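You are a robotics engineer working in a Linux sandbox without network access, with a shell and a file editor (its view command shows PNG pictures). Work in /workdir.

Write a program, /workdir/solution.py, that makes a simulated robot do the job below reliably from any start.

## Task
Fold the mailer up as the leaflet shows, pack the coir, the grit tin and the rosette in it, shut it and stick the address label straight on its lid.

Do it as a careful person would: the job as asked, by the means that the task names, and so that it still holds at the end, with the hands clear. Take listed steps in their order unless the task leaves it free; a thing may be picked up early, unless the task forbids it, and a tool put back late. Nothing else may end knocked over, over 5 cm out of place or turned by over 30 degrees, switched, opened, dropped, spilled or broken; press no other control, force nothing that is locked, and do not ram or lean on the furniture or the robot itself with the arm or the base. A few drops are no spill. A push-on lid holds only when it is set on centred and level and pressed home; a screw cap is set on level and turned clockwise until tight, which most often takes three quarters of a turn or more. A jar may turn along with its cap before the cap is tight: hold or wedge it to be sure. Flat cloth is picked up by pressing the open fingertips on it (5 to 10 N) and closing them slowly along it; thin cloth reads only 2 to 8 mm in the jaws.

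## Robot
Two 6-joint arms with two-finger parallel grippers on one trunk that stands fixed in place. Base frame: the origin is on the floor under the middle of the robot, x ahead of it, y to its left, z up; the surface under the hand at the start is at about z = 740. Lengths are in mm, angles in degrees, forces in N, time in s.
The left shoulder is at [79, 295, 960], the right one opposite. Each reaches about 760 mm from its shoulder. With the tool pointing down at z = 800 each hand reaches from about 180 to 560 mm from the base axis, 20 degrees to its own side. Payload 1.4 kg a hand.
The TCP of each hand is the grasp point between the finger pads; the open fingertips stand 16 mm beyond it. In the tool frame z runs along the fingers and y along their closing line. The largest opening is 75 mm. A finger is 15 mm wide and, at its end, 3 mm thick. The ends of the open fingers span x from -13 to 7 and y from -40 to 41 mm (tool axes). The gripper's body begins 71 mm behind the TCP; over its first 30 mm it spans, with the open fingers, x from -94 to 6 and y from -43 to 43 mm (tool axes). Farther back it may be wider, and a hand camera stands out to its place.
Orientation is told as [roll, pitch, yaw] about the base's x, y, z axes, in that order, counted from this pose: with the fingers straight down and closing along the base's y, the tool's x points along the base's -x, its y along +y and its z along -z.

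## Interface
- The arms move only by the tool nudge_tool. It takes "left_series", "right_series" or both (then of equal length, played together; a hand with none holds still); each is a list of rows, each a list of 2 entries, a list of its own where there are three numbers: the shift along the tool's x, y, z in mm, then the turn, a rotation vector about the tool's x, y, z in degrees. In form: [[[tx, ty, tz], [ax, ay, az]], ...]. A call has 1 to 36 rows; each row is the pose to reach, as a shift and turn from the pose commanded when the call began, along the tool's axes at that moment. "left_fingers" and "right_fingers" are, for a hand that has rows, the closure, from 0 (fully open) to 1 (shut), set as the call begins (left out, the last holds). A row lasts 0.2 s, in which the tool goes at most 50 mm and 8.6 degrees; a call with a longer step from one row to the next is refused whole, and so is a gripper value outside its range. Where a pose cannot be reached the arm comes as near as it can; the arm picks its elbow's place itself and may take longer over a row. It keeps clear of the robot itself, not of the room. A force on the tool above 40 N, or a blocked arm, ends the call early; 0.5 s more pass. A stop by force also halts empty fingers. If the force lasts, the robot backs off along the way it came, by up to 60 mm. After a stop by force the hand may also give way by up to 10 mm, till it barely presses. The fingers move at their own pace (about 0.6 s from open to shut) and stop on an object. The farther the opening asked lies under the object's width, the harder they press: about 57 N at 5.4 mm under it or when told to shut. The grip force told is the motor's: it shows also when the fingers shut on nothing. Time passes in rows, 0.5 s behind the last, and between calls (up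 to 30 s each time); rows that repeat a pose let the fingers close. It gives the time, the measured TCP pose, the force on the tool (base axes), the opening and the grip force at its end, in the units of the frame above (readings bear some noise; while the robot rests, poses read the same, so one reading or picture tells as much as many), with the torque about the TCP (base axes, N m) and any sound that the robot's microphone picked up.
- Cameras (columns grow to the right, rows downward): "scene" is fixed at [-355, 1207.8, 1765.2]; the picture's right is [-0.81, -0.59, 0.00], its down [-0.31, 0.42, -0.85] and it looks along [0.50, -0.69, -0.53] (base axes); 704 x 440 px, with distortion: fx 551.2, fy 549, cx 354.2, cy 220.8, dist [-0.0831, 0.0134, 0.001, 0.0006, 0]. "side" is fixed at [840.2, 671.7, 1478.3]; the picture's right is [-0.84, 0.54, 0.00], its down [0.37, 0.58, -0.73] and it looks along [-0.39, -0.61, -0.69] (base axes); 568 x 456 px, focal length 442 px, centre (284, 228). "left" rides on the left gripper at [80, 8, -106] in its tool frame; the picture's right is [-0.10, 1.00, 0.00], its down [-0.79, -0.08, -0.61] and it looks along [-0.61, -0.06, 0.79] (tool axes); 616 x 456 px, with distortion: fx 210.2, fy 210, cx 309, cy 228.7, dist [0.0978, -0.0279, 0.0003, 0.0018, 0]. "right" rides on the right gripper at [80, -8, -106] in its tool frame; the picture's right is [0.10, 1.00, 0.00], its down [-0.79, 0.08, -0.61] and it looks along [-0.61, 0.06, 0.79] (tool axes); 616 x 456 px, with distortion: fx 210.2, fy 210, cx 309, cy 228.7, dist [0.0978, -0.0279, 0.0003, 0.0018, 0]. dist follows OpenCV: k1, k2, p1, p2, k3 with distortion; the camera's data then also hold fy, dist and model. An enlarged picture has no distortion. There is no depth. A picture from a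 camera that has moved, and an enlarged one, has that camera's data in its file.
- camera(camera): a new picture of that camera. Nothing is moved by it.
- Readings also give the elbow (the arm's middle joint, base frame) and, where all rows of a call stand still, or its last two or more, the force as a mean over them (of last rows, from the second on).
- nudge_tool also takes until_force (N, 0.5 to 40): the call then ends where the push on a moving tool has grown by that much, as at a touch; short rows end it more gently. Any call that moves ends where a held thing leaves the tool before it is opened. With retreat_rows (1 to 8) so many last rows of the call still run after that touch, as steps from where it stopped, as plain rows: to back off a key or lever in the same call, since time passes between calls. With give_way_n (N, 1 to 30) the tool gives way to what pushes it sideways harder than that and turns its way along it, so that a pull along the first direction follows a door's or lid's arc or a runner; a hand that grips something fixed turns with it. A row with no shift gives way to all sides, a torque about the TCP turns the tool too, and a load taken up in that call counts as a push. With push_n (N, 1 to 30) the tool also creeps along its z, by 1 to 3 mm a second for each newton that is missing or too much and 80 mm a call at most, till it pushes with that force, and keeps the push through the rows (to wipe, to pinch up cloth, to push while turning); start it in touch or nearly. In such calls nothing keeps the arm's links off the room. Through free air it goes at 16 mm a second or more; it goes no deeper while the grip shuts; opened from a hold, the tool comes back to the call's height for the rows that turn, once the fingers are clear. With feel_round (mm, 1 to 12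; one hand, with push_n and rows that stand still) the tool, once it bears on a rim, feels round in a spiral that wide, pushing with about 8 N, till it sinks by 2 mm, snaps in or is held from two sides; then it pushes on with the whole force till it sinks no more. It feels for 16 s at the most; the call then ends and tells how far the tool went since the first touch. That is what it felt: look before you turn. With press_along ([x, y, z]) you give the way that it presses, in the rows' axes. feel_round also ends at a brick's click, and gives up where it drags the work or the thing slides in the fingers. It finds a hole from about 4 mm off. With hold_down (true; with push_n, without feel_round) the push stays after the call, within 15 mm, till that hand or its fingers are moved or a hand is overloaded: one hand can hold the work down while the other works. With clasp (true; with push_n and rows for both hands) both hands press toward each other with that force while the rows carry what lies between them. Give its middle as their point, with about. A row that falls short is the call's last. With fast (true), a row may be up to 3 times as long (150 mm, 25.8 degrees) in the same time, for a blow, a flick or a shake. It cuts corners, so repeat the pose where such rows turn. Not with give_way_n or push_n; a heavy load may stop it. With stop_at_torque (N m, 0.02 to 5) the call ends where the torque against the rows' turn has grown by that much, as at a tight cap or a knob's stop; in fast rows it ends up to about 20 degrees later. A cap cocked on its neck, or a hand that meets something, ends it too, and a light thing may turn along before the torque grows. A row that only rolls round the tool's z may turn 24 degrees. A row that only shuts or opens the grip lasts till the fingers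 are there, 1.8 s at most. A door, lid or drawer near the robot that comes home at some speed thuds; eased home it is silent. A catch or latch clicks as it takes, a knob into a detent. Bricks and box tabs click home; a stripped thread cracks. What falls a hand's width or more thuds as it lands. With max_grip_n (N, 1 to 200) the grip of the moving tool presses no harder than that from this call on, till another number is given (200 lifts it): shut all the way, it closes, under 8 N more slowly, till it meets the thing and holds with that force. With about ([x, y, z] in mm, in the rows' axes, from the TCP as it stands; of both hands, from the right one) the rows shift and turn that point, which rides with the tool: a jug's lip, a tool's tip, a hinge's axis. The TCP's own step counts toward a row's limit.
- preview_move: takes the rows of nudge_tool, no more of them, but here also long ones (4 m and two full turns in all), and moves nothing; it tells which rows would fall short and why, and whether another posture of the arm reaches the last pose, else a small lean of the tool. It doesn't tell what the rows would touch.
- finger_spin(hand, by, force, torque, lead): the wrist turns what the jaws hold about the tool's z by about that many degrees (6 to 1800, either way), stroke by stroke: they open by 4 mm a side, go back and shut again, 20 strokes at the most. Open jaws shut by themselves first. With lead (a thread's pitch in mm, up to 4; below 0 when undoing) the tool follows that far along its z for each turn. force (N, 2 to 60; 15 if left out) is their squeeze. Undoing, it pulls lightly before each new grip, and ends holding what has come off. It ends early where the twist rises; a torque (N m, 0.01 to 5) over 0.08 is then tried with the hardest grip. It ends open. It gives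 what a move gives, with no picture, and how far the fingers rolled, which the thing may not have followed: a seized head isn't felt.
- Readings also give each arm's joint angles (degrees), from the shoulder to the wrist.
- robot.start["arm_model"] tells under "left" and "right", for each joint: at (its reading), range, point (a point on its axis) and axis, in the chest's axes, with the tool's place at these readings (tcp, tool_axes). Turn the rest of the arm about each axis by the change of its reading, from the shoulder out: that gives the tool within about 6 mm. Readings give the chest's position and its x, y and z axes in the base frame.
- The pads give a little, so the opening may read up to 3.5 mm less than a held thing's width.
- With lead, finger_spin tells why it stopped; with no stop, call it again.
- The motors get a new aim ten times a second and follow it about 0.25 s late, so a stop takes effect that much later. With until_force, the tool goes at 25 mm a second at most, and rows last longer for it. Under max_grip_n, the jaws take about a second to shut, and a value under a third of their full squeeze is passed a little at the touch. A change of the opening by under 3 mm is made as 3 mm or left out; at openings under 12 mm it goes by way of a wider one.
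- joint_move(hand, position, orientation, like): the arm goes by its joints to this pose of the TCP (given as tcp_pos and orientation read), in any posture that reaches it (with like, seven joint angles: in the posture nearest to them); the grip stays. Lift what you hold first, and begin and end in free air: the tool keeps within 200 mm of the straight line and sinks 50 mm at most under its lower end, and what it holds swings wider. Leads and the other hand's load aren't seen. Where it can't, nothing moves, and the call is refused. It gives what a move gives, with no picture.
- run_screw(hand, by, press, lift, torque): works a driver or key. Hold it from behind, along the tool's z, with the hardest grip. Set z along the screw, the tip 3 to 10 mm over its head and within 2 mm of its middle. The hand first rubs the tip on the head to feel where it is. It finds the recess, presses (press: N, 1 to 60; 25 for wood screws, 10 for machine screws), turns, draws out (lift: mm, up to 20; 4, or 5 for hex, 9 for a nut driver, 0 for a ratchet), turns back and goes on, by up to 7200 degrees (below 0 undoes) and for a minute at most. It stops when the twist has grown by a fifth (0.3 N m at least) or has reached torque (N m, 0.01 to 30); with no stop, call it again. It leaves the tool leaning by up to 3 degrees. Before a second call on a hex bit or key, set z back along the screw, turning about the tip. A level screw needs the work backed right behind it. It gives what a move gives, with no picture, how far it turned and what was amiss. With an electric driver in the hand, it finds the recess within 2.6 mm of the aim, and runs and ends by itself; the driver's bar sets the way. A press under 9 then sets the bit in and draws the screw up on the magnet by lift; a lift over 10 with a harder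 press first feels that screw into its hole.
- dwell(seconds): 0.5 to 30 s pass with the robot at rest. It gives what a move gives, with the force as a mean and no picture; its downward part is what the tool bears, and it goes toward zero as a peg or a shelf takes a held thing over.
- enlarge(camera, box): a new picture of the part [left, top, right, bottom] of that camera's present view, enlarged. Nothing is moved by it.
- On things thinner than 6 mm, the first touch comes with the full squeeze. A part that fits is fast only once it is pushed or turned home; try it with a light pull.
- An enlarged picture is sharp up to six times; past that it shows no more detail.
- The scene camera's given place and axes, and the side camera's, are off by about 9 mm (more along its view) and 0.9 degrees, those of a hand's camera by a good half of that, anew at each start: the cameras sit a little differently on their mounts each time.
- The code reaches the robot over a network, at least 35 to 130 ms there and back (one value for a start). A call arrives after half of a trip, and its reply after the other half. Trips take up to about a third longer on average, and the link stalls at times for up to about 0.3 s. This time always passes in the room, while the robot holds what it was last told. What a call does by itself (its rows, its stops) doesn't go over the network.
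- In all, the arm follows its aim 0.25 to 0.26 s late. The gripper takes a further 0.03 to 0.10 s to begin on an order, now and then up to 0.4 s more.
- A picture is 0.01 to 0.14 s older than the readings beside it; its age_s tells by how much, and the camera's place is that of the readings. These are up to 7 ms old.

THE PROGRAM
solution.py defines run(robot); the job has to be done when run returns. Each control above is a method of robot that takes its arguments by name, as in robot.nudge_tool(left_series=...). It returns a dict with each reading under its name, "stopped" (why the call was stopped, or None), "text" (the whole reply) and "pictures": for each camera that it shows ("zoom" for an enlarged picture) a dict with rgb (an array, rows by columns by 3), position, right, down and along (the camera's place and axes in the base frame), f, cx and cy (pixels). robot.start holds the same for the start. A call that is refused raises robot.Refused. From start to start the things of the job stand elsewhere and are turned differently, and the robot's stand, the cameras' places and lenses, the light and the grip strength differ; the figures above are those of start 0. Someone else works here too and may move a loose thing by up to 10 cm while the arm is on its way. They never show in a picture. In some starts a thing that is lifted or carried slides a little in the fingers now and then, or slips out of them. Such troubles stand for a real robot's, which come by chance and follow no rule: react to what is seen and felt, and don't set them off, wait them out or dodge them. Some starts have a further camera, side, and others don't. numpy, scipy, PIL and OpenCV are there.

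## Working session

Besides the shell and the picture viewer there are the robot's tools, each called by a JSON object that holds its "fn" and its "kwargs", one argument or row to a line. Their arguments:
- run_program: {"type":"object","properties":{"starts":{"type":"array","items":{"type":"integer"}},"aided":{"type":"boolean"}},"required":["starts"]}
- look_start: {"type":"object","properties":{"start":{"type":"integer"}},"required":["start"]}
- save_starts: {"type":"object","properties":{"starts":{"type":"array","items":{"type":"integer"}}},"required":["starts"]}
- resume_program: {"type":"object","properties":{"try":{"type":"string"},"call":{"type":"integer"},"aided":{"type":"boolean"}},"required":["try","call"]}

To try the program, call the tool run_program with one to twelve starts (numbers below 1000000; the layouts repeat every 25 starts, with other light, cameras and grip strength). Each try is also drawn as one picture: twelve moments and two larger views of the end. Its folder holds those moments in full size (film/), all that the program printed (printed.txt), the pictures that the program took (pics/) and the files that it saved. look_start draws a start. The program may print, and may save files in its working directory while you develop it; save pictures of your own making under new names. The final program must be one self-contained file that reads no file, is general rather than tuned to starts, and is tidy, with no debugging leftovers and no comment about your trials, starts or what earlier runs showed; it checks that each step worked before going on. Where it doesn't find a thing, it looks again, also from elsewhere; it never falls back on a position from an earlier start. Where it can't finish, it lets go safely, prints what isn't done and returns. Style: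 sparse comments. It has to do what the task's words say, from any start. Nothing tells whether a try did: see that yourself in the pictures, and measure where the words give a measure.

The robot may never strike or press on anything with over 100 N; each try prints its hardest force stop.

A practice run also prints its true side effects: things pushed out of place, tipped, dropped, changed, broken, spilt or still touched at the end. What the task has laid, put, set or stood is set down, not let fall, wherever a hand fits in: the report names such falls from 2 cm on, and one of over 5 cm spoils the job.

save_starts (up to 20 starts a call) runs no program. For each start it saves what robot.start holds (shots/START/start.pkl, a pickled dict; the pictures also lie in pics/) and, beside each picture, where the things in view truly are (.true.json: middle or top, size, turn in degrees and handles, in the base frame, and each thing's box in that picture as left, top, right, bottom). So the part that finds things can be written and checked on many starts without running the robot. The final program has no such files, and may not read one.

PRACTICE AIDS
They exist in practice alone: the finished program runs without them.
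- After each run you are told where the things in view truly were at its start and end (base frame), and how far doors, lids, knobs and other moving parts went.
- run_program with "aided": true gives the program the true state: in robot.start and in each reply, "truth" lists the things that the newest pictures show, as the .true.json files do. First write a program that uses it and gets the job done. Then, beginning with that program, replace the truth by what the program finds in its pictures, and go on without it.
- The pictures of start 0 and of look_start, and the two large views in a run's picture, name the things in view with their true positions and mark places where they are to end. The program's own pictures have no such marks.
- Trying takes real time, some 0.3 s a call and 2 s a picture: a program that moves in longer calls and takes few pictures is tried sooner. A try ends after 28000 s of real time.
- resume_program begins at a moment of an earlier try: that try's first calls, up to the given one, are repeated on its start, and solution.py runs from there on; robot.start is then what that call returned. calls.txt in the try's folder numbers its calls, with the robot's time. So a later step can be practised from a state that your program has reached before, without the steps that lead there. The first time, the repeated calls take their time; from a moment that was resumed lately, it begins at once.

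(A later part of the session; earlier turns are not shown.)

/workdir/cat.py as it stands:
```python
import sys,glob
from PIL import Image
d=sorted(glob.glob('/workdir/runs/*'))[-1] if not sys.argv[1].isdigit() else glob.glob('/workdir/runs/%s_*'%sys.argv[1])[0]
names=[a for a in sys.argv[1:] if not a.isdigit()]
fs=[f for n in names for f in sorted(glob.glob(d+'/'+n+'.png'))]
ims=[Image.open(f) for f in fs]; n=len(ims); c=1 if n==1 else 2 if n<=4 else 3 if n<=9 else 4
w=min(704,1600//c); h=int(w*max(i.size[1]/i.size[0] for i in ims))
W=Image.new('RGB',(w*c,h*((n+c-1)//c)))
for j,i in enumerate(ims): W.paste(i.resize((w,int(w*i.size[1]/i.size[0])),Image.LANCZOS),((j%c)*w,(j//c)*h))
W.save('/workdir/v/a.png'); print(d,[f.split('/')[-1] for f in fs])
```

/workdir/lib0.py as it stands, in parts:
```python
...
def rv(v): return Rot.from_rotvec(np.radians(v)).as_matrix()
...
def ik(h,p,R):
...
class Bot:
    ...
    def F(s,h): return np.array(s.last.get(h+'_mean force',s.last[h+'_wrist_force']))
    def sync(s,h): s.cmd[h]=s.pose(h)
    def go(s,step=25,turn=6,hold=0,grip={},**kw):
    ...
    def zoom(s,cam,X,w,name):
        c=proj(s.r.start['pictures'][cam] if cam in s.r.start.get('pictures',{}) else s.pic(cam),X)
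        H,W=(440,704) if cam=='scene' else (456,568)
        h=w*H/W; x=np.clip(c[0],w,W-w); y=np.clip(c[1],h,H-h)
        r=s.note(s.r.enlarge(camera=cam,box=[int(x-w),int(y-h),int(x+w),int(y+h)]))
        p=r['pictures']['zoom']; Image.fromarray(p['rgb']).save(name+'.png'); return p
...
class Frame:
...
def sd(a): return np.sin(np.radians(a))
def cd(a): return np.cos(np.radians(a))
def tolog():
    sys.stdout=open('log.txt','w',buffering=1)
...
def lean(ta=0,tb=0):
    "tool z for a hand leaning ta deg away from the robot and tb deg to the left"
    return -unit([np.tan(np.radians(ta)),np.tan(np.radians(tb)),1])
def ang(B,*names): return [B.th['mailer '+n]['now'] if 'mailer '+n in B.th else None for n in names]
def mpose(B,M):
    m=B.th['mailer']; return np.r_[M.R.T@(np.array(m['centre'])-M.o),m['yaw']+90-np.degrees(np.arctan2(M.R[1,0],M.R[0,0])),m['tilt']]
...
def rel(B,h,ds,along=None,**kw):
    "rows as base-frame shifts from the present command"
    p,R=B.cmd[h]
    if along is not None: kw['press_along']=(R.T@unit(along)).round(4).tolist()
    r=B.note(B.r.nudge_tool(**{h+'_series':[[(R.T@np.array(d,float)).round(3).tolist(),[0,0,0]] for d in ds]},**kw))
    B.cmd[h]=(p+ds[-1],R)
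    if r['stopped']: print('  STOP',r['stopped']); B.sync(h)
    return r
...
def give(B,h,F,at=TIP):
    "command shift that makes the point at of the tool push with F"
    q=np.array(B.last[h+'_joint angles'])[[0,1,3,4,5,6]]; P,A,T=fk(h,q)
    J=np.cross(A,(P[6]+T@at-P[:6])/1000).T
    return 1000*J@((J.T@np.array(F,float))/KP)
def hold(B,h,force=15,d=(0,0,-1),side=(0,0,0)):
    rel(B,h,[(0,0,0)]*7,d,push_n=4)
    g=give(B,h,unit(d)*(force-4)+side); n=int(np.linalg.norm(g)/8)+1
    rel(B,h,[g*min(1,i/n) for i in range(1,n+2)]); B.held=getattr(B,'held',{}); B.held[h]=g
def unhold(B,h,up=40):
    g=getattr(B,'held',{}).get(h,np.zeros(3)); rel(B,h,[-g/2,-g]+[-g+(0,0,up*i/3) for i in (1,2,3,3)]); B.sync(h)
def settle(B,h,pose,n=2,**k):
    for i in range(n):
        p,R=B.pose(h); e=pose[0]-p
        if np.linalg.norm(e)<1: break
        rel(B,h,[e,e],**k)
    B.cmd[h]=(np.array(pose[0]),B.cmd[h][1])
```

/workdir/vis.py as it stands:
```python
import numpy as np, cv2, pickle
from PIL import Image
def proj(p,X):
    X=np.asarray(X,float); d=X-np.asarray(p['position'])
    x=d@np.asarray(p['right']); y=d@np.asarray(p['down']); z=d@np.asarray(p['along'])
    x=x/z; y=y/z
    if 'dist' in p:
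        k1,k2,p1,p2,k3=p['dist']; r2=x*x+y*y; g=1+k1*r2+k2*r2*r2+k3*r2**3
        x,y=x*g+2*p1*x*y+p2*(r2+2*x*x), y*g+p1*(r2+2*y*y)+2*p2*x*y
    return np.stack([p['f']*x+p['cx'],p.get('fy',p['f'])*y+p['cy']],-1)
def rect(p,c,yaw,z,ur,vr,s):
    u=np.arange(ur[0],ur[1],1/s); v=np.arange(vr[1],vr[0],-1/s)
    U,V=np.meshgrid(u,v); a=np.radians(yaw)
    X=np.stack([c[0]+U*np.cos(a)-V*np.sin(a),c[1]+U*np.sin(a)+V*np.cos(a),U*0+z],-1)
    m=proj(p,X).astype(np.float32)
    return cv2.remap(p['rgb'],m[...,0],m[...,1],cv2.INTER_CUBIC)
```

View /workdir/start0/pics/000_scene.png

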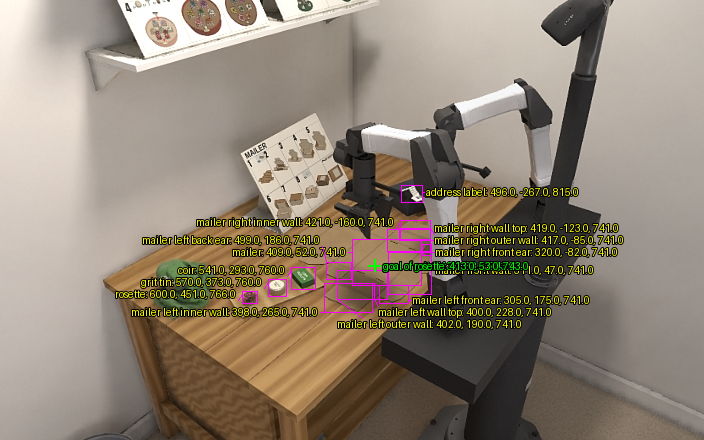

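View /workdir/v/blank_top.png

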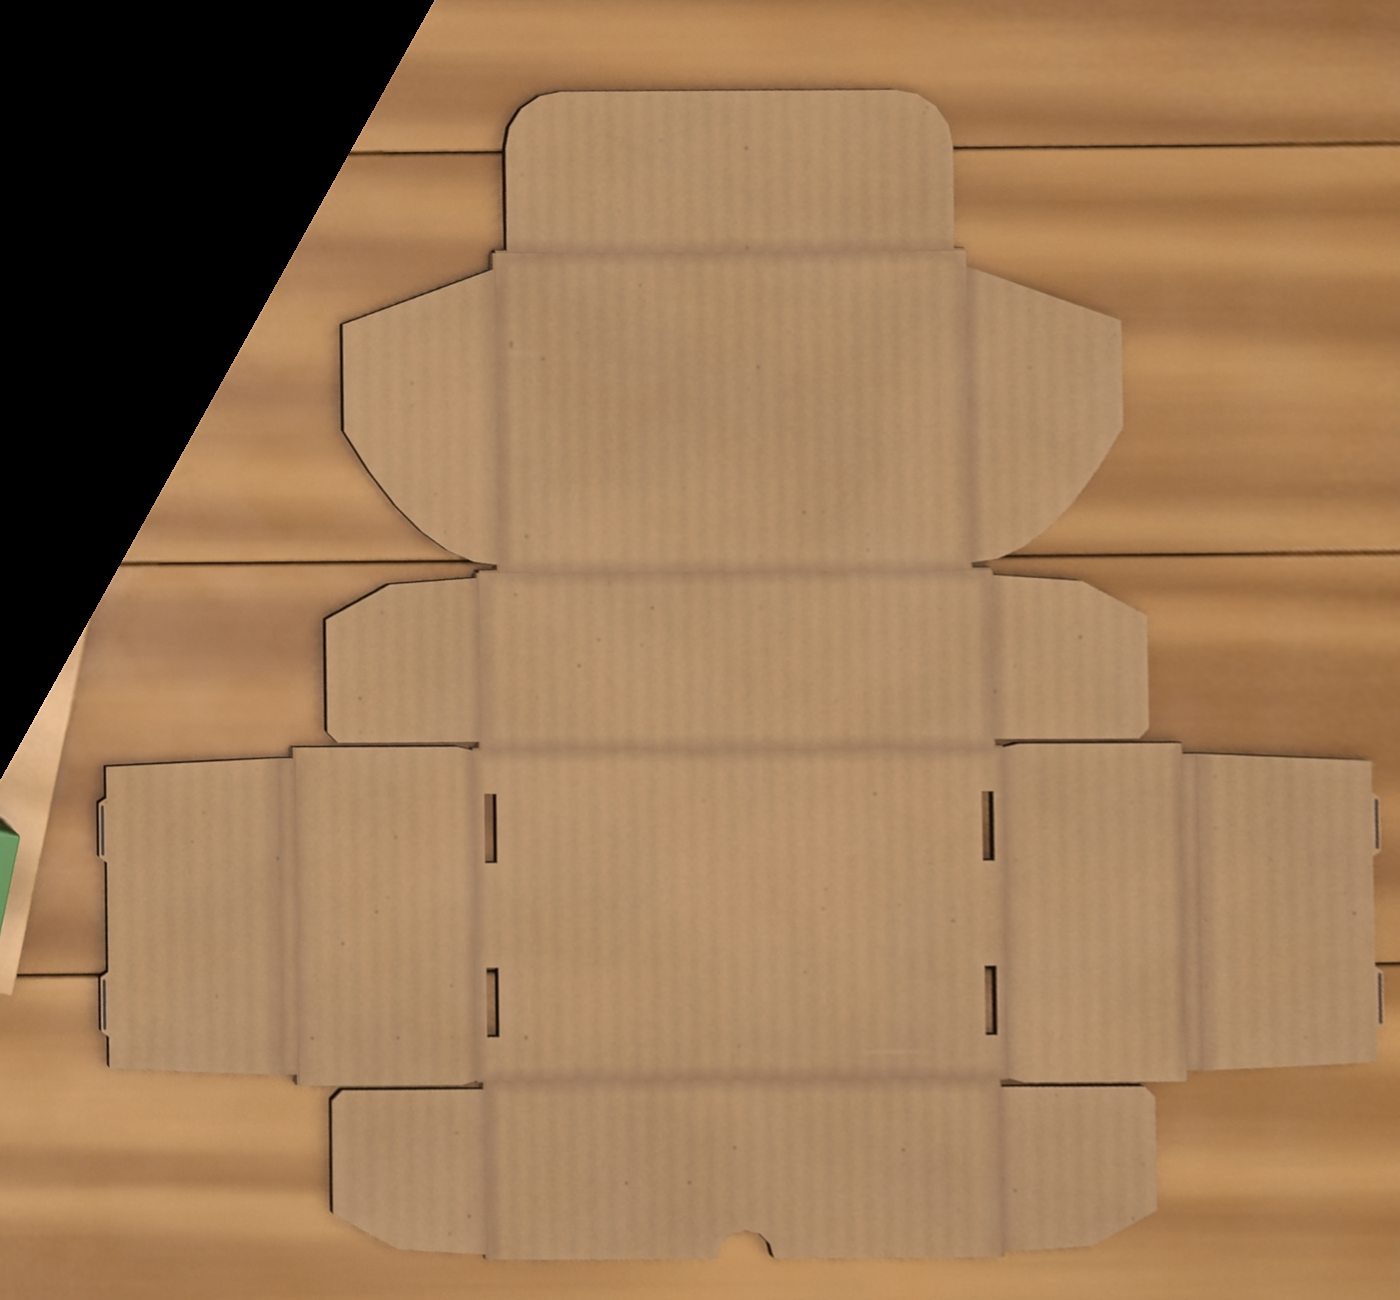

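View /workdir/v/b.png

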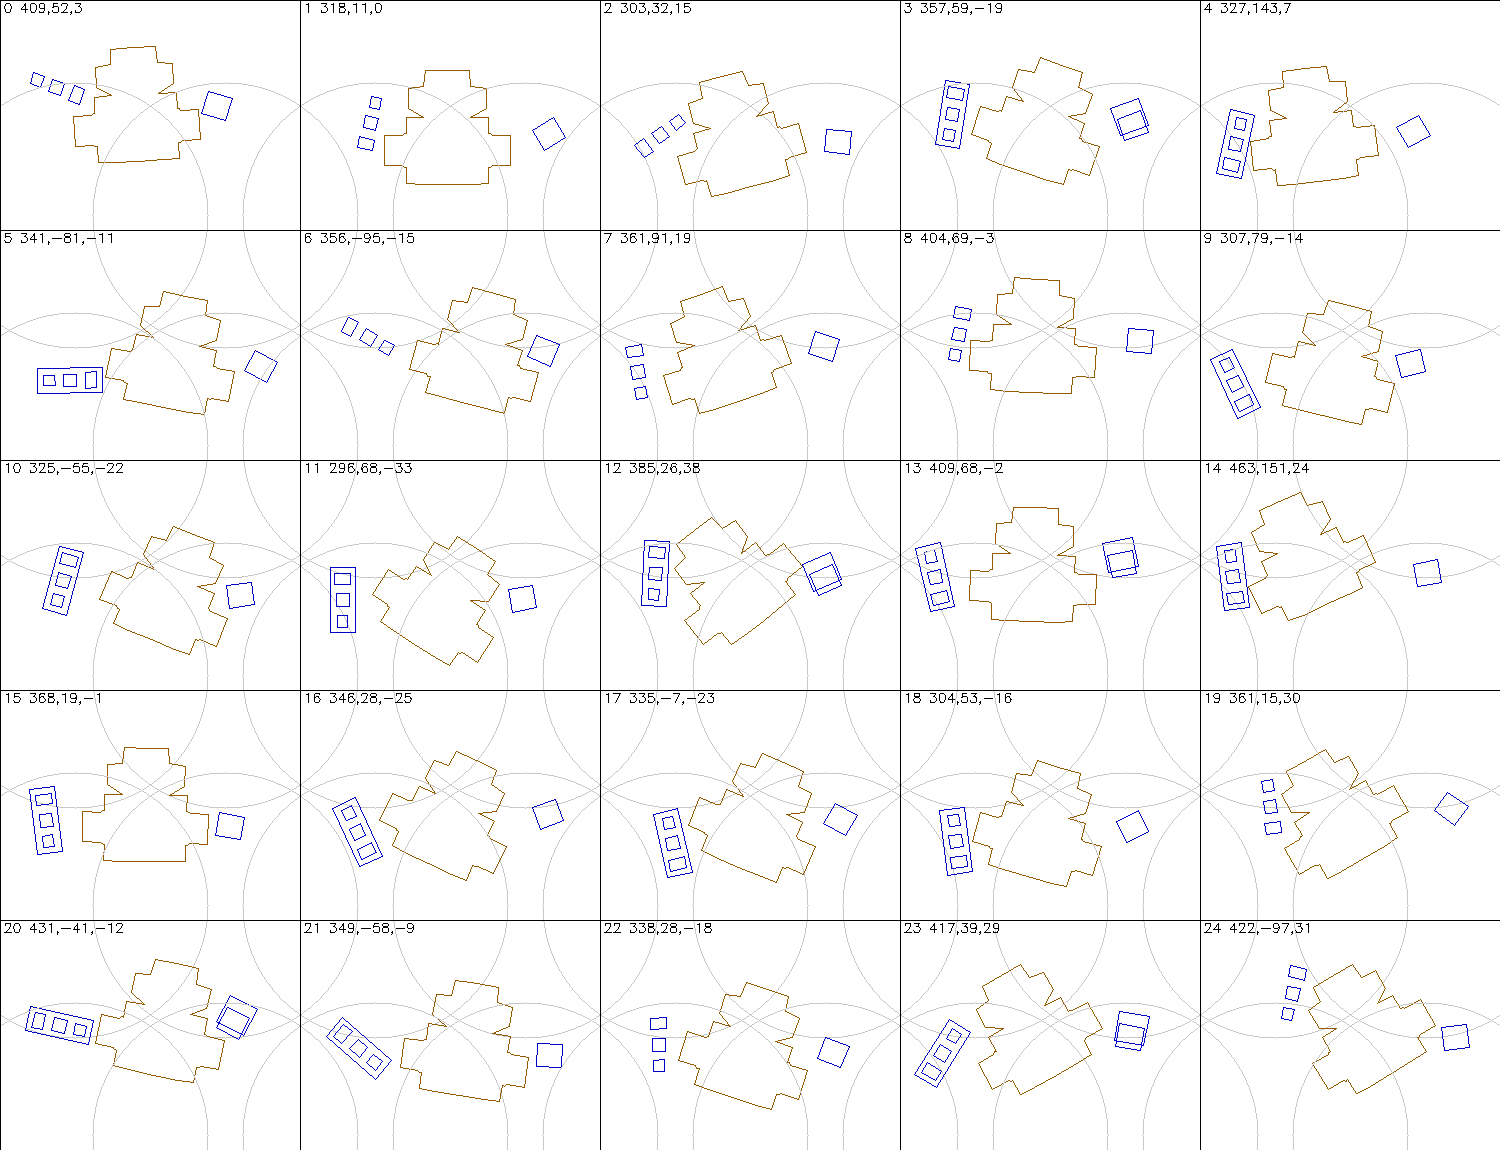

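```bash
cd /workdir; ls -la v; ls runs; ls runs/033_start15; cat runs/033_start15/calls.txt | cut -c1-200 | head -30; ./lg 033
```

```text
total 13564
drwxr-xr-x 2 agent agent    4096 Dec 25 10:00 .
drwxr-xr-x 8 agent agent    4096 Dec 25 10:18 ..
-rw-r--r-- 1 agent agent 1323759 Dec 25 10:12 a.png
-rw-r--r-- 1 agent agent   69256 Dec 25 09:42 b.png
-rw-r--r-- 1 agent agent 1435561 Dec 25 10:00 blank_top.png
-rw-r--r-- 1 agent agent 3907471 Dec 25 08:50 scenes0.png
-rw-r--r-- 1 agent agent 3961318 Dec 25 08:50 scenes1.png
-rw-r--r-- 1 agent agent 3173080 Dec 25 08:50 scenes2.png
003_start0
004_start7
005_start1
006_start7
007_start7
008_start7
009_start1
010_start1
011_start15
012_start15
013_start15
014_start15
015_start15
016_start15
017_start15
018_start15
019_start15
020_start15
021_start15
022_start15
023_start15
024_start15
025_start15
026_start15
027_start15
028_start15
029_start15
030_start15
031_start15
032_start13
033_start15
calls.txt
film
film.png
log.txt
pics
printed.txt
solution.py
1 6.4 s nudge_tool
2 8.5 s nudge_tool
3 9.9 s nudge_tool
4 11.7 s nudge_tool
5 14.0 s nudge_tool
6 15.2 s nudge_tool
7 16.6 s nudge_tool
8 17.8 s nudge_tool
9 18.9 s nudge_tool
10 19.9 s nudge_tool
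11 20.7 s nudge_tool
12 22.2 s nudge_tool
13 24.2 s nudge_tool
hold [203.5 166.   14.4] [-1.3  0.4  3.1] w 74.9 o [ 0.2 -4.3 24.9] [0.0, 0.0, -0.0] [0. 0. 2. 0. 0.]
down [203.4 165.5  -3.2] [-1.1  0.2  2.8] w 74.9 o [ 0.2 -4.2 24.8] [0.0, 0.0, -0.0] [0. 0. 2. 0. 0.]
pre [203.7 148.8  -3.7] [-9.3  9.3  7.7] w 74.9 o [-1.6 -4.7 24.5] [-0.0, 0.0, -0.0] [0. 0. 2. 0. 0.]
(124, 6) [204.7 148.8   2.5] [ 0.6  5.5 -4.1] w 74.9 o [-2.1 -4.8 24.4] [3.7, 0.0, -0.1] [0. 0. 2. 0. 0.]
(121, 18) [204.5 146.6  14.9] [ 6.7  5.7 -4.4] w 74.9 o [-2.2 -4.8 24. ] [15.6, 0.0, -0.1] [0. 0. 2. 0. 0.]
(116, 30) [204.7 141.3  28. ] [ 0.4  6.6 -2.9] w 74.9 o [-1.7 -5.1 25.2] [29.4, 0.0, -0.1] [0. 0. 2. 0. 0.]
(112, 38) [204.8 136.   37.3] [-0.7  5.7 -1.2] w 74.9 o [-1.7 -4.2 24.1] [39.9, 0.0, -0.1] [0. 0. 2. 0. 0.]
(106, 40) [204.5 129.8  42.8] [-6.2  8.6  1.4] w 74.9 o [-1.8 -4.4 24.7] [48.7, 0.0, -0.1] [0. 0. 2. 0. 0.]
(100, 40) [204.3 124.6  45.9] [-8.9  9.6  4. ] w 74.9 o [-2.9 -3.7 23.9] [54.6, 0.0, -0.1] [0. 0. 2. 0. 0.]
centre [204.1 132.4  41.6] [-7.2  3.   1.5] w 74.9 o [-3.2 -6.  24.7] [24.5, 0.0, -0.1] [0. 0. 2. 0. 0.]
shut [205.  132.6  41.2] [-2.5  1.1  1.5] w 0.0 o [-2.3 -4.7 24.6] [24.5, 0.0, -0.1] [0. 0. 2. 0. 0.]
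13 24.2 s nudge_tool
```

```bash
cd /workdir; ls runs/00[3-9]*/*.png runs/010*/*.png 2>/dev/null | head -40
```

```text
runs/003_start0/film.png
runs/003_start0/z_goods.png
runs/003_start0/z_label.png
runs/003_start0/z_label2.png
runs/003_start0/z_leaf.png
runs/003_start0/z_leaf1.png
runs/003_start0/z_leaf2.png
runs/003_start0/z_leaf3.png
runs/003_start0/z_leaf4.png
runs/003_start0/z_mailer.png
runs/004_start7/film.png
runs/004_start7/z_goods.png
runs/004_start7/z_leaf.png
runs/004_start7/z_leaf1.png
runs/004_start7/z_leaf2.png
runs/004_start7/z_leaf3.png
runs/004_start7/z_leaf4.png
runs/004_start7/z_mailer.png
runs/005_start1/film.png
runs/005_start1/z0.png
runs/005_start1/z1.png
runs/005_start1/z2.png
runs/005_start1/z3.png
runs/005_start1/z4.png
runs/005_start1/z5.png
runs/005_start1/z6.png
runs/005_start1/z7.png
runs/005_start1/z8.png
runs/006_start7/film.png
runs/007_start7/film.png
runs/007_start7/g0.png
runs/007_start7/g1.png
runs/007_start7/g2.png
runs/007_start7/g3.png
runs/008_start7/film.png
runs/008_start7/g0.png
runs/008_start7/g1.png
runs/008_start7/g2.png
runs/008_start7/g3.png
runs/008_start7/g4.png
```

```bash
cd /workdir; python3 cat.py 008 'g*'
```

```text
/workdir/runs/008_start7 ['g0.png', 'g1.png', 'g2.png', 'g3.png', 'g4.png', 'g5.png', 'g6.png', 'g7.png']
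```

View /workdir/v/a.png

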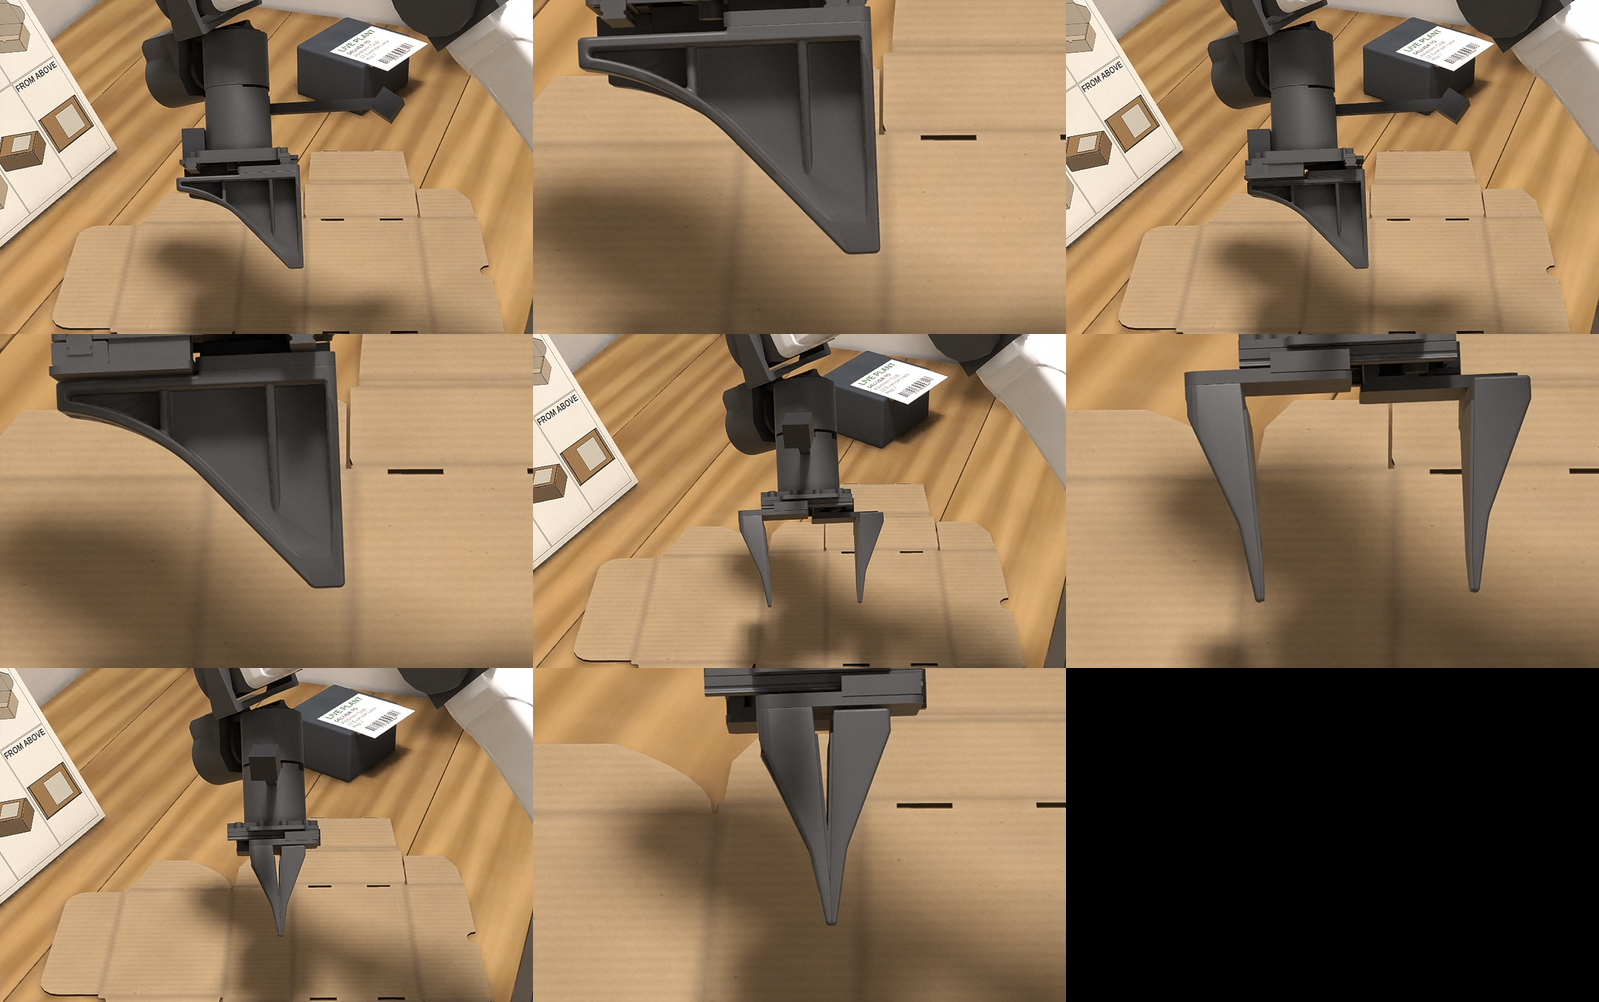

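```bash
cd /workdir; python3 cat.py 005 'z*'
```

```text
/workdir/runs/005_start1 ['z0.png', 'z1.png', 'z2.png', 'z3.png', 'z4.png', 'z5.png', 'z6.png', 'z7.png', 'z8.png']
```

View /workdir/v/a.png

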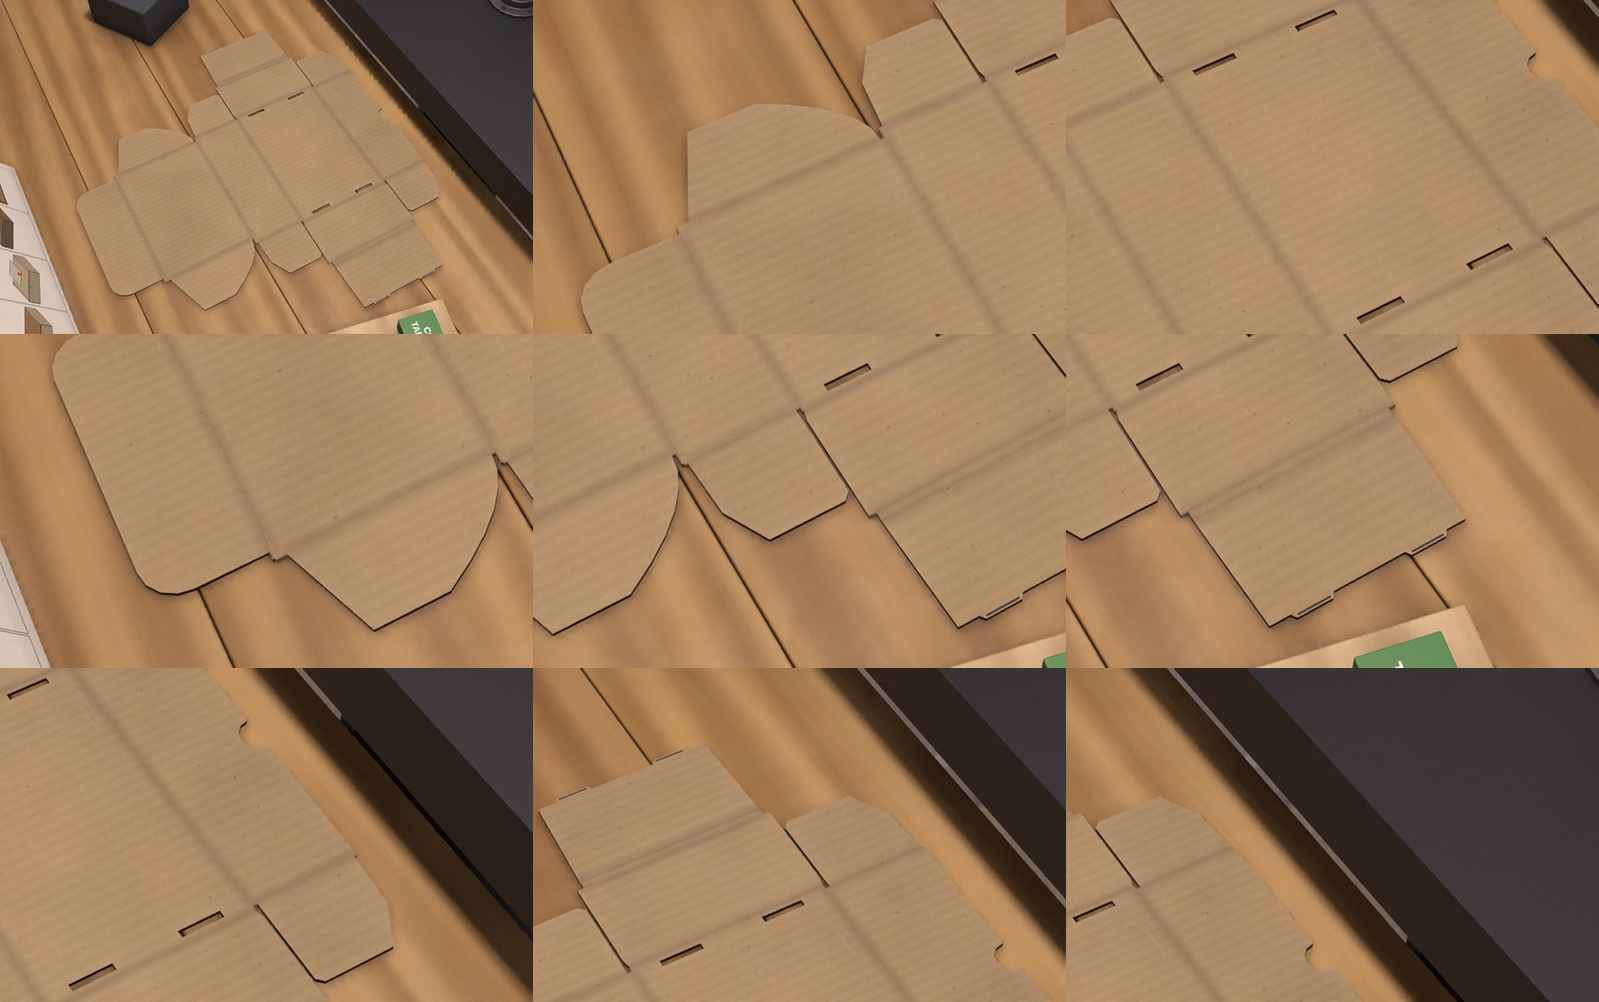

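```bash
cd /workdir; python3 cat.py 004 'z_leaf[1-4]'
```

```text
/workdir/runs/004_start7 ['z_leaf1.png', 'z_leaf2.png', 'z_leaf3.png', 'z_leaf4.png']
```

View /workdir/v/a.png

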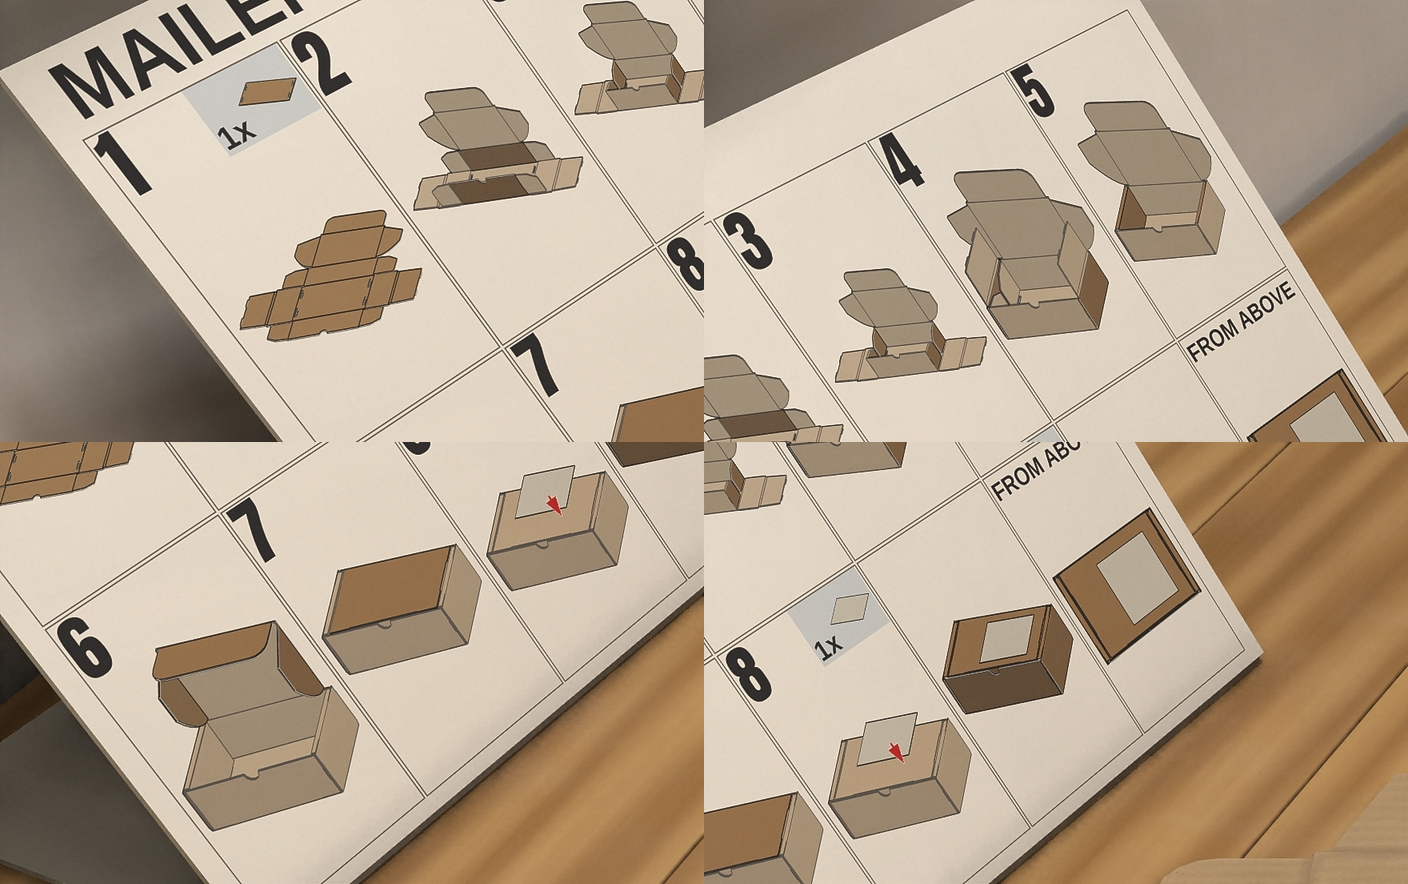

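```bash
cd /workdir; cat > chk.py <<'EOF'
from lib0 import *
def hull(w=0):
    y=w/2
    P=[[7,y+2.5,16],[-5,y+2.5,16],[7,y+7.5,-10],[-30,y+7.5,-10],[7,y+24,-52],[-52,y+16,-33],[-98,y+24,-52],[-98,y+24,-62],[7,y+24,-62],[5,41,-62],[5,41,-87],[-97,41,-62],[-97,41,-87],
       [70,23,-95],[100,23,-95],[70,23,-125],[100,23,-125],[-14,30,-166],[-74,30,-166],[-14,30,-200],[-110,30,-200],[-110,30,-140]]
    P=np.array(P,float); return np.r_[P,P*[1,-1,1]]
def check(h,poses,w=0,tag=None):
    H=hull(w); out=[]
    for p,R in poses:
        q,m=ik(h,p,R); X=p+H@R.T; k=X[:,2].argmin()
        low=X[X[:,2]<850]; 
        out.append((m,X[k,2]-740,low[:,0].min() if len(low) else 999))
        if tag: print(tag,'q',q,'m %.0f low %.0f %s xmin %.0f'%(m,X[k,2]-740,H[k],out[-1][2]))
    return np.min(out,0)
class Fr(Frame):
    def __init__(s,x,y,yaw): s.o=np.array([x,y,740.]); s.R=rv([0,0,yaw])
EOF
cat > t1.py <<'EOF'
from chk import *
def carry(M,th,e,inc=0,r=121,rw=28,cam=-1):
    rh=np.array([cd(th),0,sd(th)]); n=np.array([-sd(th),0,cd(th)]); w=np.array([0,cd(e),0])+n*sd(e)
    tip=np.array([64,93,1.5])+r*rh+rw*w
    u=w*cd(inc)+rh*sd(inc)
    return M(tip,-u,cam*rh)
path=[(0,40),(15,35),(30,30),(45,25),(60,20),(75,15),(90,10),(105,0),(120,-10),(135,-18),(145,-22),(155,-25)]
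for cam in (-1,1):
  print('cam',cam)
  check('left',[carry(Fr(350,0,0),t,e,cam=cam) for t,e in path],3,'c')
for inc in (0,15,30):
  print('inc',inc)
  for x in (310,340,370):
    for y in (-60,0,60):
      print(x,y,[check('left',[carry(Fr(x,y,yaw),t,e,inc) for t,e in path],3).round().tolist() for yaw in (-15,0,15)])
EOF
python3 t1.py
```

```text
cam -1
c q [ 5.  74.8 47.2 52.  40.3  7.8] m 11 low 16 [ 7.  4. 16.] xmin 436
c q [ 4.1 57.6 77.4 24.5 36.3  6.7] m 34 low 44 [ 7.  4. 16.] xmin 410
c q [ 3.2 46.8 97.6  1.1 31.7  5.3] m 30 low 55 [100.  23. -95.] xmin 381
c q [  2.3  39.9 113.2 -21.4  26.7   3.6] m 25 low 44 [100.  23. -95.] xmin 364
c q [  1.4  36.8 125.6 -44.2  21.3   2. ] m 19 low 34 [100.  23. -95.] xmin 356
c q [  0.6  37.6 134.9 -68.   15.6   0.6] m 14 low 26 [100.  23. -95.] xmin 356
c q [ -0.   42.2 141.  -93.2  10.   -0. ] m -5 low 24 [100.  23. -95.] xmin 362
c q [ -0.6  56.  102.3 111.6   0.6 165. ] m -47 low 17 [100. -23. -95.] xmin 344
c q [ -0.   46.9 109.2  83.9  10.  179.9] m -62 low 21 [100. -23. -95.] xmin 336
c q [   1.4   38.9  119.5   63.4   17.  -176.6] m -59 low 32 [100. -23. -95.] xmin 327
c q [   2.6   33.6  128.2   47.5   20.6 -173.9] m -56 low 39 [100. -23. -95.] xmin 296
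c q [   3.9   29.8  137.6   29.5   23.6 -171.2] m -53 low 45 [100. -23. -95.] xmin 219
cam 1
c q [   6.1   53.8   91.    27.9   40.4 -170.6] m -53 low 16 [ 7. -4. 16.] xmin 424
c q [   5.    46.4  108.2    3.8   36.6 -171.9] m -54 low 34 [-97. -41. -62.] xmin 403
c q [   3.9   43.6  120.9  -20.    32.1 -173.7] m -56 low 28 [-97. -41. -62.] xmin 364
c q [   2.7   45.4  129.5  -43.7   27.  -175.8] m -58 low 23 [-97. -41. -62.] xmin 329
c q [   1.6   50.8  133.9  -66.7   21.4 -177.8] m -60 low 20 [-97. -41. -62.] xmin 322
c q [   0.7   58.1  134.5  -88.2   15.7 -179.3] m -61 low 16 [-110.  -30. -140.] xmin 328
c q [  -0.    65.6  132.  -107.6   10.   180. ] m -62 low 12 [-110.   30. -200.] xmin 342
c q [ -0.6  74.9  86.9 108.2   0.6 -15. ] m -20 low 3 [-110.   30. -200.] xmin 358
c q [-0.  66.4 90.9 82.7 10.  -0. ] m 5 low 10 [-97.  41. -62.] xmin 332
c q [ 1.2 58.5 98.5 65.4 17.2  2.8] m 15 low 13 [-97.  41. -62.] xmin 321
c q [  2.   52.7 106.   51.9  20.9   4.7] m 19 low 16 [-97.  41. -62.] xmin 313
c q [  2.9  47.4 114.5  37.1  23.9   6.5] m 22 low 18 [-97.  41. -62.] xmin 302
inc 0
310 -60 [[-62.0, 16.0, 237.0], [-15.0, 16.0, 179.0], [-36.0, 16.0, 130.0]]
310 0 [[-62.0, 16.0, 237.0], [-62.0, 16.0, 179.0], [-40.0, 16.0, 130.0]]
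310 60 [[-62.0, 16.0, 237.0], [-62.0, 16.0, 179.0], [-59.0, 16.0, 130.0]]
340 -60 [[-59.0, 16.0, 267.0], [-17.0, 16.0, 209.0], [-27.0, 16.0, 160.0]]
340 0 [[-62.0, 16.0, 267.0], [-62.0, 16.0, 209.0], [-29.0, 16.0, 160.0]]
340 60 [[-62.0, 16.0, 267.0], [-62.0, 16.0, 209.0], [-59.0, 16.0, 160.0]]
370 -60 [[-56.0, 16.0, 297.0], [-22.0, 16.0, 239.0], [-19.0, 16.0, 190.0]]
370 0 [[-62.0, 16.0, 297.0], [-62.0, 16.0, 239.0], [-21.0, 16.0, 190.0]]
370 60 [[-62.0, 16.0, 297.0], [-62.0, 16.0, 239.0], [-52.0, 16.0, 190.0]]
inc 15
310 -60 [[-50.0, 15.0, 210.0], [-7.0, 15.0, 157.0], [-3.0, 15.0, 110.0]]
310 0 [[-55.0, 15.0, 210.0], [-11.0, 15.0, 157.0], [-24.0, 15.0, 110.0]]
310 60 [[-57.0, 15.0, 210.0], [-53.0, 15.0, 157.0], [-13.0, 15.0, 110.0]]
340 -60 [[-65.0, 15.0, 240.0], [-22.0, 15.0, 187.0], [2.0, 15.0, 140.0]]
340 0 [[-60.0, 15.0, 240.0], [-22.0, 15.0, 187.0], [-6.0, 15.0, 140.0]]
340 60 [[-57.0, 15.0, 240.0], [-50.0, 15.0, 187.0], [-6.0, 15.0, 140.0]]
370 -60 [[-79.0, 15.0, 270.0], [-37.0, 15.0, 217.0], [7.0, 15.0, 170.0]]
370 0 [[-75.0, 15.0, 270.0], [-37.0, 15.0, 217.0], [1.0, 15.0, 170.0]]
370 60 [[-72.0, 15.0, 270.0], [-48.0, 15.0, 217.0], [-2.0, 15.0, 170.0]]
inc 30
310 -60 [[-82.0, 0.0, 188.0], [-43.0, 0.0, 137.0], [1.0, 0.0, 99.0]]
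310 0 [[-75.0, 0.0, 188.0], [-40.0, 0.0, 137.0], [-13.0, 0.0, 99.0]]
310 60 [[-70.0, 0.0, 188.0], [-40.0, 0.0, 137.0], [-64.0, 0.0, 99.0]]
340 -60 [[-97.0, 0.0, 218.0], [-58.0, 0.0, 167.0], [-12.0, 0.0, 129.0]]
340 0 [[-89.0, 0.0, 218.0], [-55.0, 0.0, 167.0], [-14.0, 0.0, 129.0]]
340 60 [[-85.0, 0.0, 218.0], [-55.0, 0.0, 167.0], [-35.0, 0.0, 129.0]]
370 -60 [[-111.0, 0.0, 248.0], [-73.0, 0.0, 197.0], [-27.0, 0.0, 159.0]]
370 0 [[-104.0, 0.0, 248.0], [-70.0, 0.0, 197.0], [-29.0, 0.0, 159.0]]
370 60 [[-99.0, 0.0, 248.0], [-70.0, 0.0, 197.0], [-34.0, 0.0, 159.0]]
```

```bash
cd /workdir; cat > dev.py <<'EOF'
from lib0 import *
PAD=np.array([7,37.5,16.]); EDGE=np.array([7,0,16.])
def st(B,M,tag,h,at,*names):
    o='right' if h=='left' else 'left'
    print(tag,M.tip(B,h,at),B.F(h),'w',B.last[h+'_grip_width'],'o',B.F(o),ang(B,*names),mpose(B,M))
def dirn(el,az):
    "tool z for a hand whose body lies el deg above the tip, az deg from +b toward +a"
    return -np.array([cd(el)*sd(az),cd(el)*cd(az),sd(el)])
def wing(B):
    M=Frame(B); s=lambda t: st(B,M,t,'left',PAD,'left lid wing','lid','back wall')
    zA=lean(-20,-10); L=lambda b,z,tb=10: M((205,b,z),lean(-20,tb),at=PAD)
    B.go(left=[L(166,100),L(166,12)],right=[M((200,-60,100),zA),M((200,-60,18),zA)],grip={'left':0,'right':1},hold=1)
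    hold(B,'right',20,side=M.R@(0,4,0)); s('hold')
    rel(B,'left',[(0,0,0)]*6,(0,0,-1),push_n=5); s('down')
    rel(B,'left',[M.R@(0,-min(42,7*i),0) for i in range(1,9)],(0,0,-1),push_n=5); s('pre')
    z0=M.tip(B,'left',PAD)[2]; f=B.F('left')[2]
    B.cmd['left']=L(124,z0+give(B,'left',(0,0,-7),PAD)[2])
    B.go(left=[L(*w) for w in [(124,6),(121,18),(116,30),(112,38)]],step=6); s('up')
    B.go(left=[L(150,42),L(175,45)],step=12); s('off'); B.sync('left')
def wedge(B):
    M=Frame(B); s=lambda t: st(B,M,t,'left',EDGE,'left lid wing','lid','back wall')
    W=lambda b,z: M((195,b,z),dirn(38,-10),at=EDGE)
    B.go(left=[W(178,50),W(172,8)],grip={'left':1},hold=1); s('pre')
    settle(B,'left',W(172,5)); s('set')
    B.go(left=W(122,5),step=10,hold=1); s('in')
    unhold(B,'right',60)
    zH=lean(-15,-15); H=lambda z: M((-42,-55,z),zH,(0,-1,0))
    B.go(right=[H(80),H(14)],hold=1); hold(B,'right',25); s('held')
def arc(M,th,r,b,el,az):
    return M(np.array([64,b,1.5])+r*np.array([cd(th),0,sd(th)])-2*np.array([-sd(th),0,cd(th)]),dirn(el,az),at=EDGE)
def sweep(B):
    M=Frame(B); s=lambda t: st(B,M,t,'left',EDGE,'left lid wing','left back ear','lid','back wall')
    for w in [(10,130,115,36,-5),(20,128,105,34,0),(35,120,95,33,10),(50,100,85,33,18),(65,75,82,35,20),(80,60,80,38,20),(100,58,80,42,15),(120,58,80,45,10)]:
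        B.go(left=arc(M,*w),step=10); s(w)
        if w[0] in(20,50,80,120): B.zoom('scene',M((80,0,60))[0],130,'s%03d'%w[0])
EOF
cat > solution.py <<'EOF'
import sys; sys.path.insert(0,'/workdir')
from dev import *
def run(robot):
    tolog(); B=Bot(robot); wing(B); wedge(B); sweep(B)
EOF
```

```text
(no output)
```

{"fn": "run_program", "kwargs": {
  "starts": [15],
  "aided": true
}}

```text
start 15: the program ran to its end; ended at 48 s after 27 calls; force stops 0; side effects: parcel is still touched; picture: runs/034_start15/film.png
truly, at the start (base frame, mm): mailer middle [368.0, 19.0, 741.0], turned -91.0 degrees; coir middle [482.0, 425.0, 760.0], turned -83.0 degrees; mailer inside top [372.0, 19.0, 743.0], turned -91.0 degrees; grit tin middle [398.0, 415.0, 760.0], turned -83.0 degrees; rosette middle [315.0, 407.0, 766.0], turned -83.0 degrees; address label middle [375.0, -320.0, 815.0], turned -100.0 degrees; mailer right front ear middle [269.0, -109.0, 741.0], turned to -0.0 degrees (shut 90.0, open 0.0); mailer front wall middle [269.0, 20.0, 741.0], turned to 0.0 degrees (shut 90.0, open 0.0); mailer right outer wall middle [366.0, -119.0, 741.0], turned to 0.0 degrees (shut 90.0, open 0.0); mailer right wall top middle [365.0, -157.0, 741.0], turned to 0.0 degrees (shut 90.0, open 0.0); mailer right inner wall middle [365.0, -194.0, 741.0], turned to 0.0 degrees (shut 90.0, open 0.0); mailer left front ear middle [272.0, 149.0, 741.0], turned to -0.0 degrees (shut 90.0, open 0.0); mailer right back ear middle [463.0, -111.0, 741.0], turned to 0.0 degrees (shut 90.0, open 0.0); mailer back wall middle [466.0, 18.0, 741.0], turned to -0.0 degrees (shut 90.0, open 0.0); mailer left outer wall middle [369.0, 157.0, 741.0], turned to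 0.0 degrees (shut 90.0, open 0.0); goods board middle [398.0, 415.0, 744.0], turned -83.0 degrees
truly, at the end (base frame, mm): mailer middle [371.0, 12.0, 741.0], turned -94.0 degrees; coir middle [482.0, 425.0, 760.0], turned -83.0 degrees; mailer inside top [375.0, 12.0, 743.0], turned -94.0 degrees; grit tin middle [398.0, 415.0, 760.0], turned -83.0 degrees; rosette middle [315.0, 407.0, 766.0], turned -83.0 degrees; address label middle [375.0, -320.0, 815.0], turned -100.0 degrees; mailer right outer wall middle [362.0, -126.0, 742.0], turned to 0.1 degrees (shut 90.0, open 0.0); mailer right front ear middle [266.0, -111.0, 742.0], turned to 0.4 degrees (shut 90.0, open 0.0); mailer front wall middle [273.0, 18.0, 742.0], turned to 0.0 degrees (shut 90.0, open 0.0); mailer left outer wall middle [379.0, 150.0, 742.0], turned to 0.1 degrees (shut 90.0, open 0.0); mailer left back ear middle [476.0, 134.0, 742.0], turned to -0.0 degrees (shut 90.0, open 0.0); mailer left wall top middle [381.0, 187.0, 742.0], turned to -0.0 degrees (shut 90.0, open 0.0); mailer right wall top middle [360.0, -164.0, 742.0], turned to 0.0 degrees (shut 90.0, open 0.0); mailer back wall middle [469.0, 6.0, 742.0], turned to 1.0 degrees (shut 90.0, open 0.0); mailer left inner wall middle [384.0, 225.0, 742.0], turned to -0.0 degrees (shut 90.0, open 0.0); mailer left front ear middle [281.0, 146.0, 742.0], turned to 0.0 degrees (shut 90.0, open 0.0)
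truly, parts that move: mailer right front ear turns from 90 (shut) to 0 (open) degrees: -0 at the start, -0 to 0.4 on the way, 0.4 at the end; mailer front wall turns from 90 (shut) to 0 (open) degrees: 0 at the start, 0 to 0 on the way, 0 at the end; mailer right outer wall turns from 90 (shut) to 0 (open) degrees: 0 at the start, 0 to 0.4 on the way, 0.1 at the end; mailer right wall top turns from 90 (shut) to 0 (open) degrees: 0 at the start, 0 to 0 on the way, 0 at the end; mailer right inner wall turns from 90 (shut) to 0 (open) degrees: 0 at the start, 0 to 0 on the way, 0 at the end; mailer left front ear turns from 90 (shut) to 0 (open) degrees: -0 at the start, -0 to -0 on the way, 0 at the end; mailer right back ear turns from 90 (shut) to 0 (open) degrees: 0 at the start, 0 to 0.4 on the way, 0.4 at the end; mailer back wall turns from 90 (shut) to 0 (open) degrees: -0 at the start, -0.1 to 1.5 on the way, 1 at the end
```

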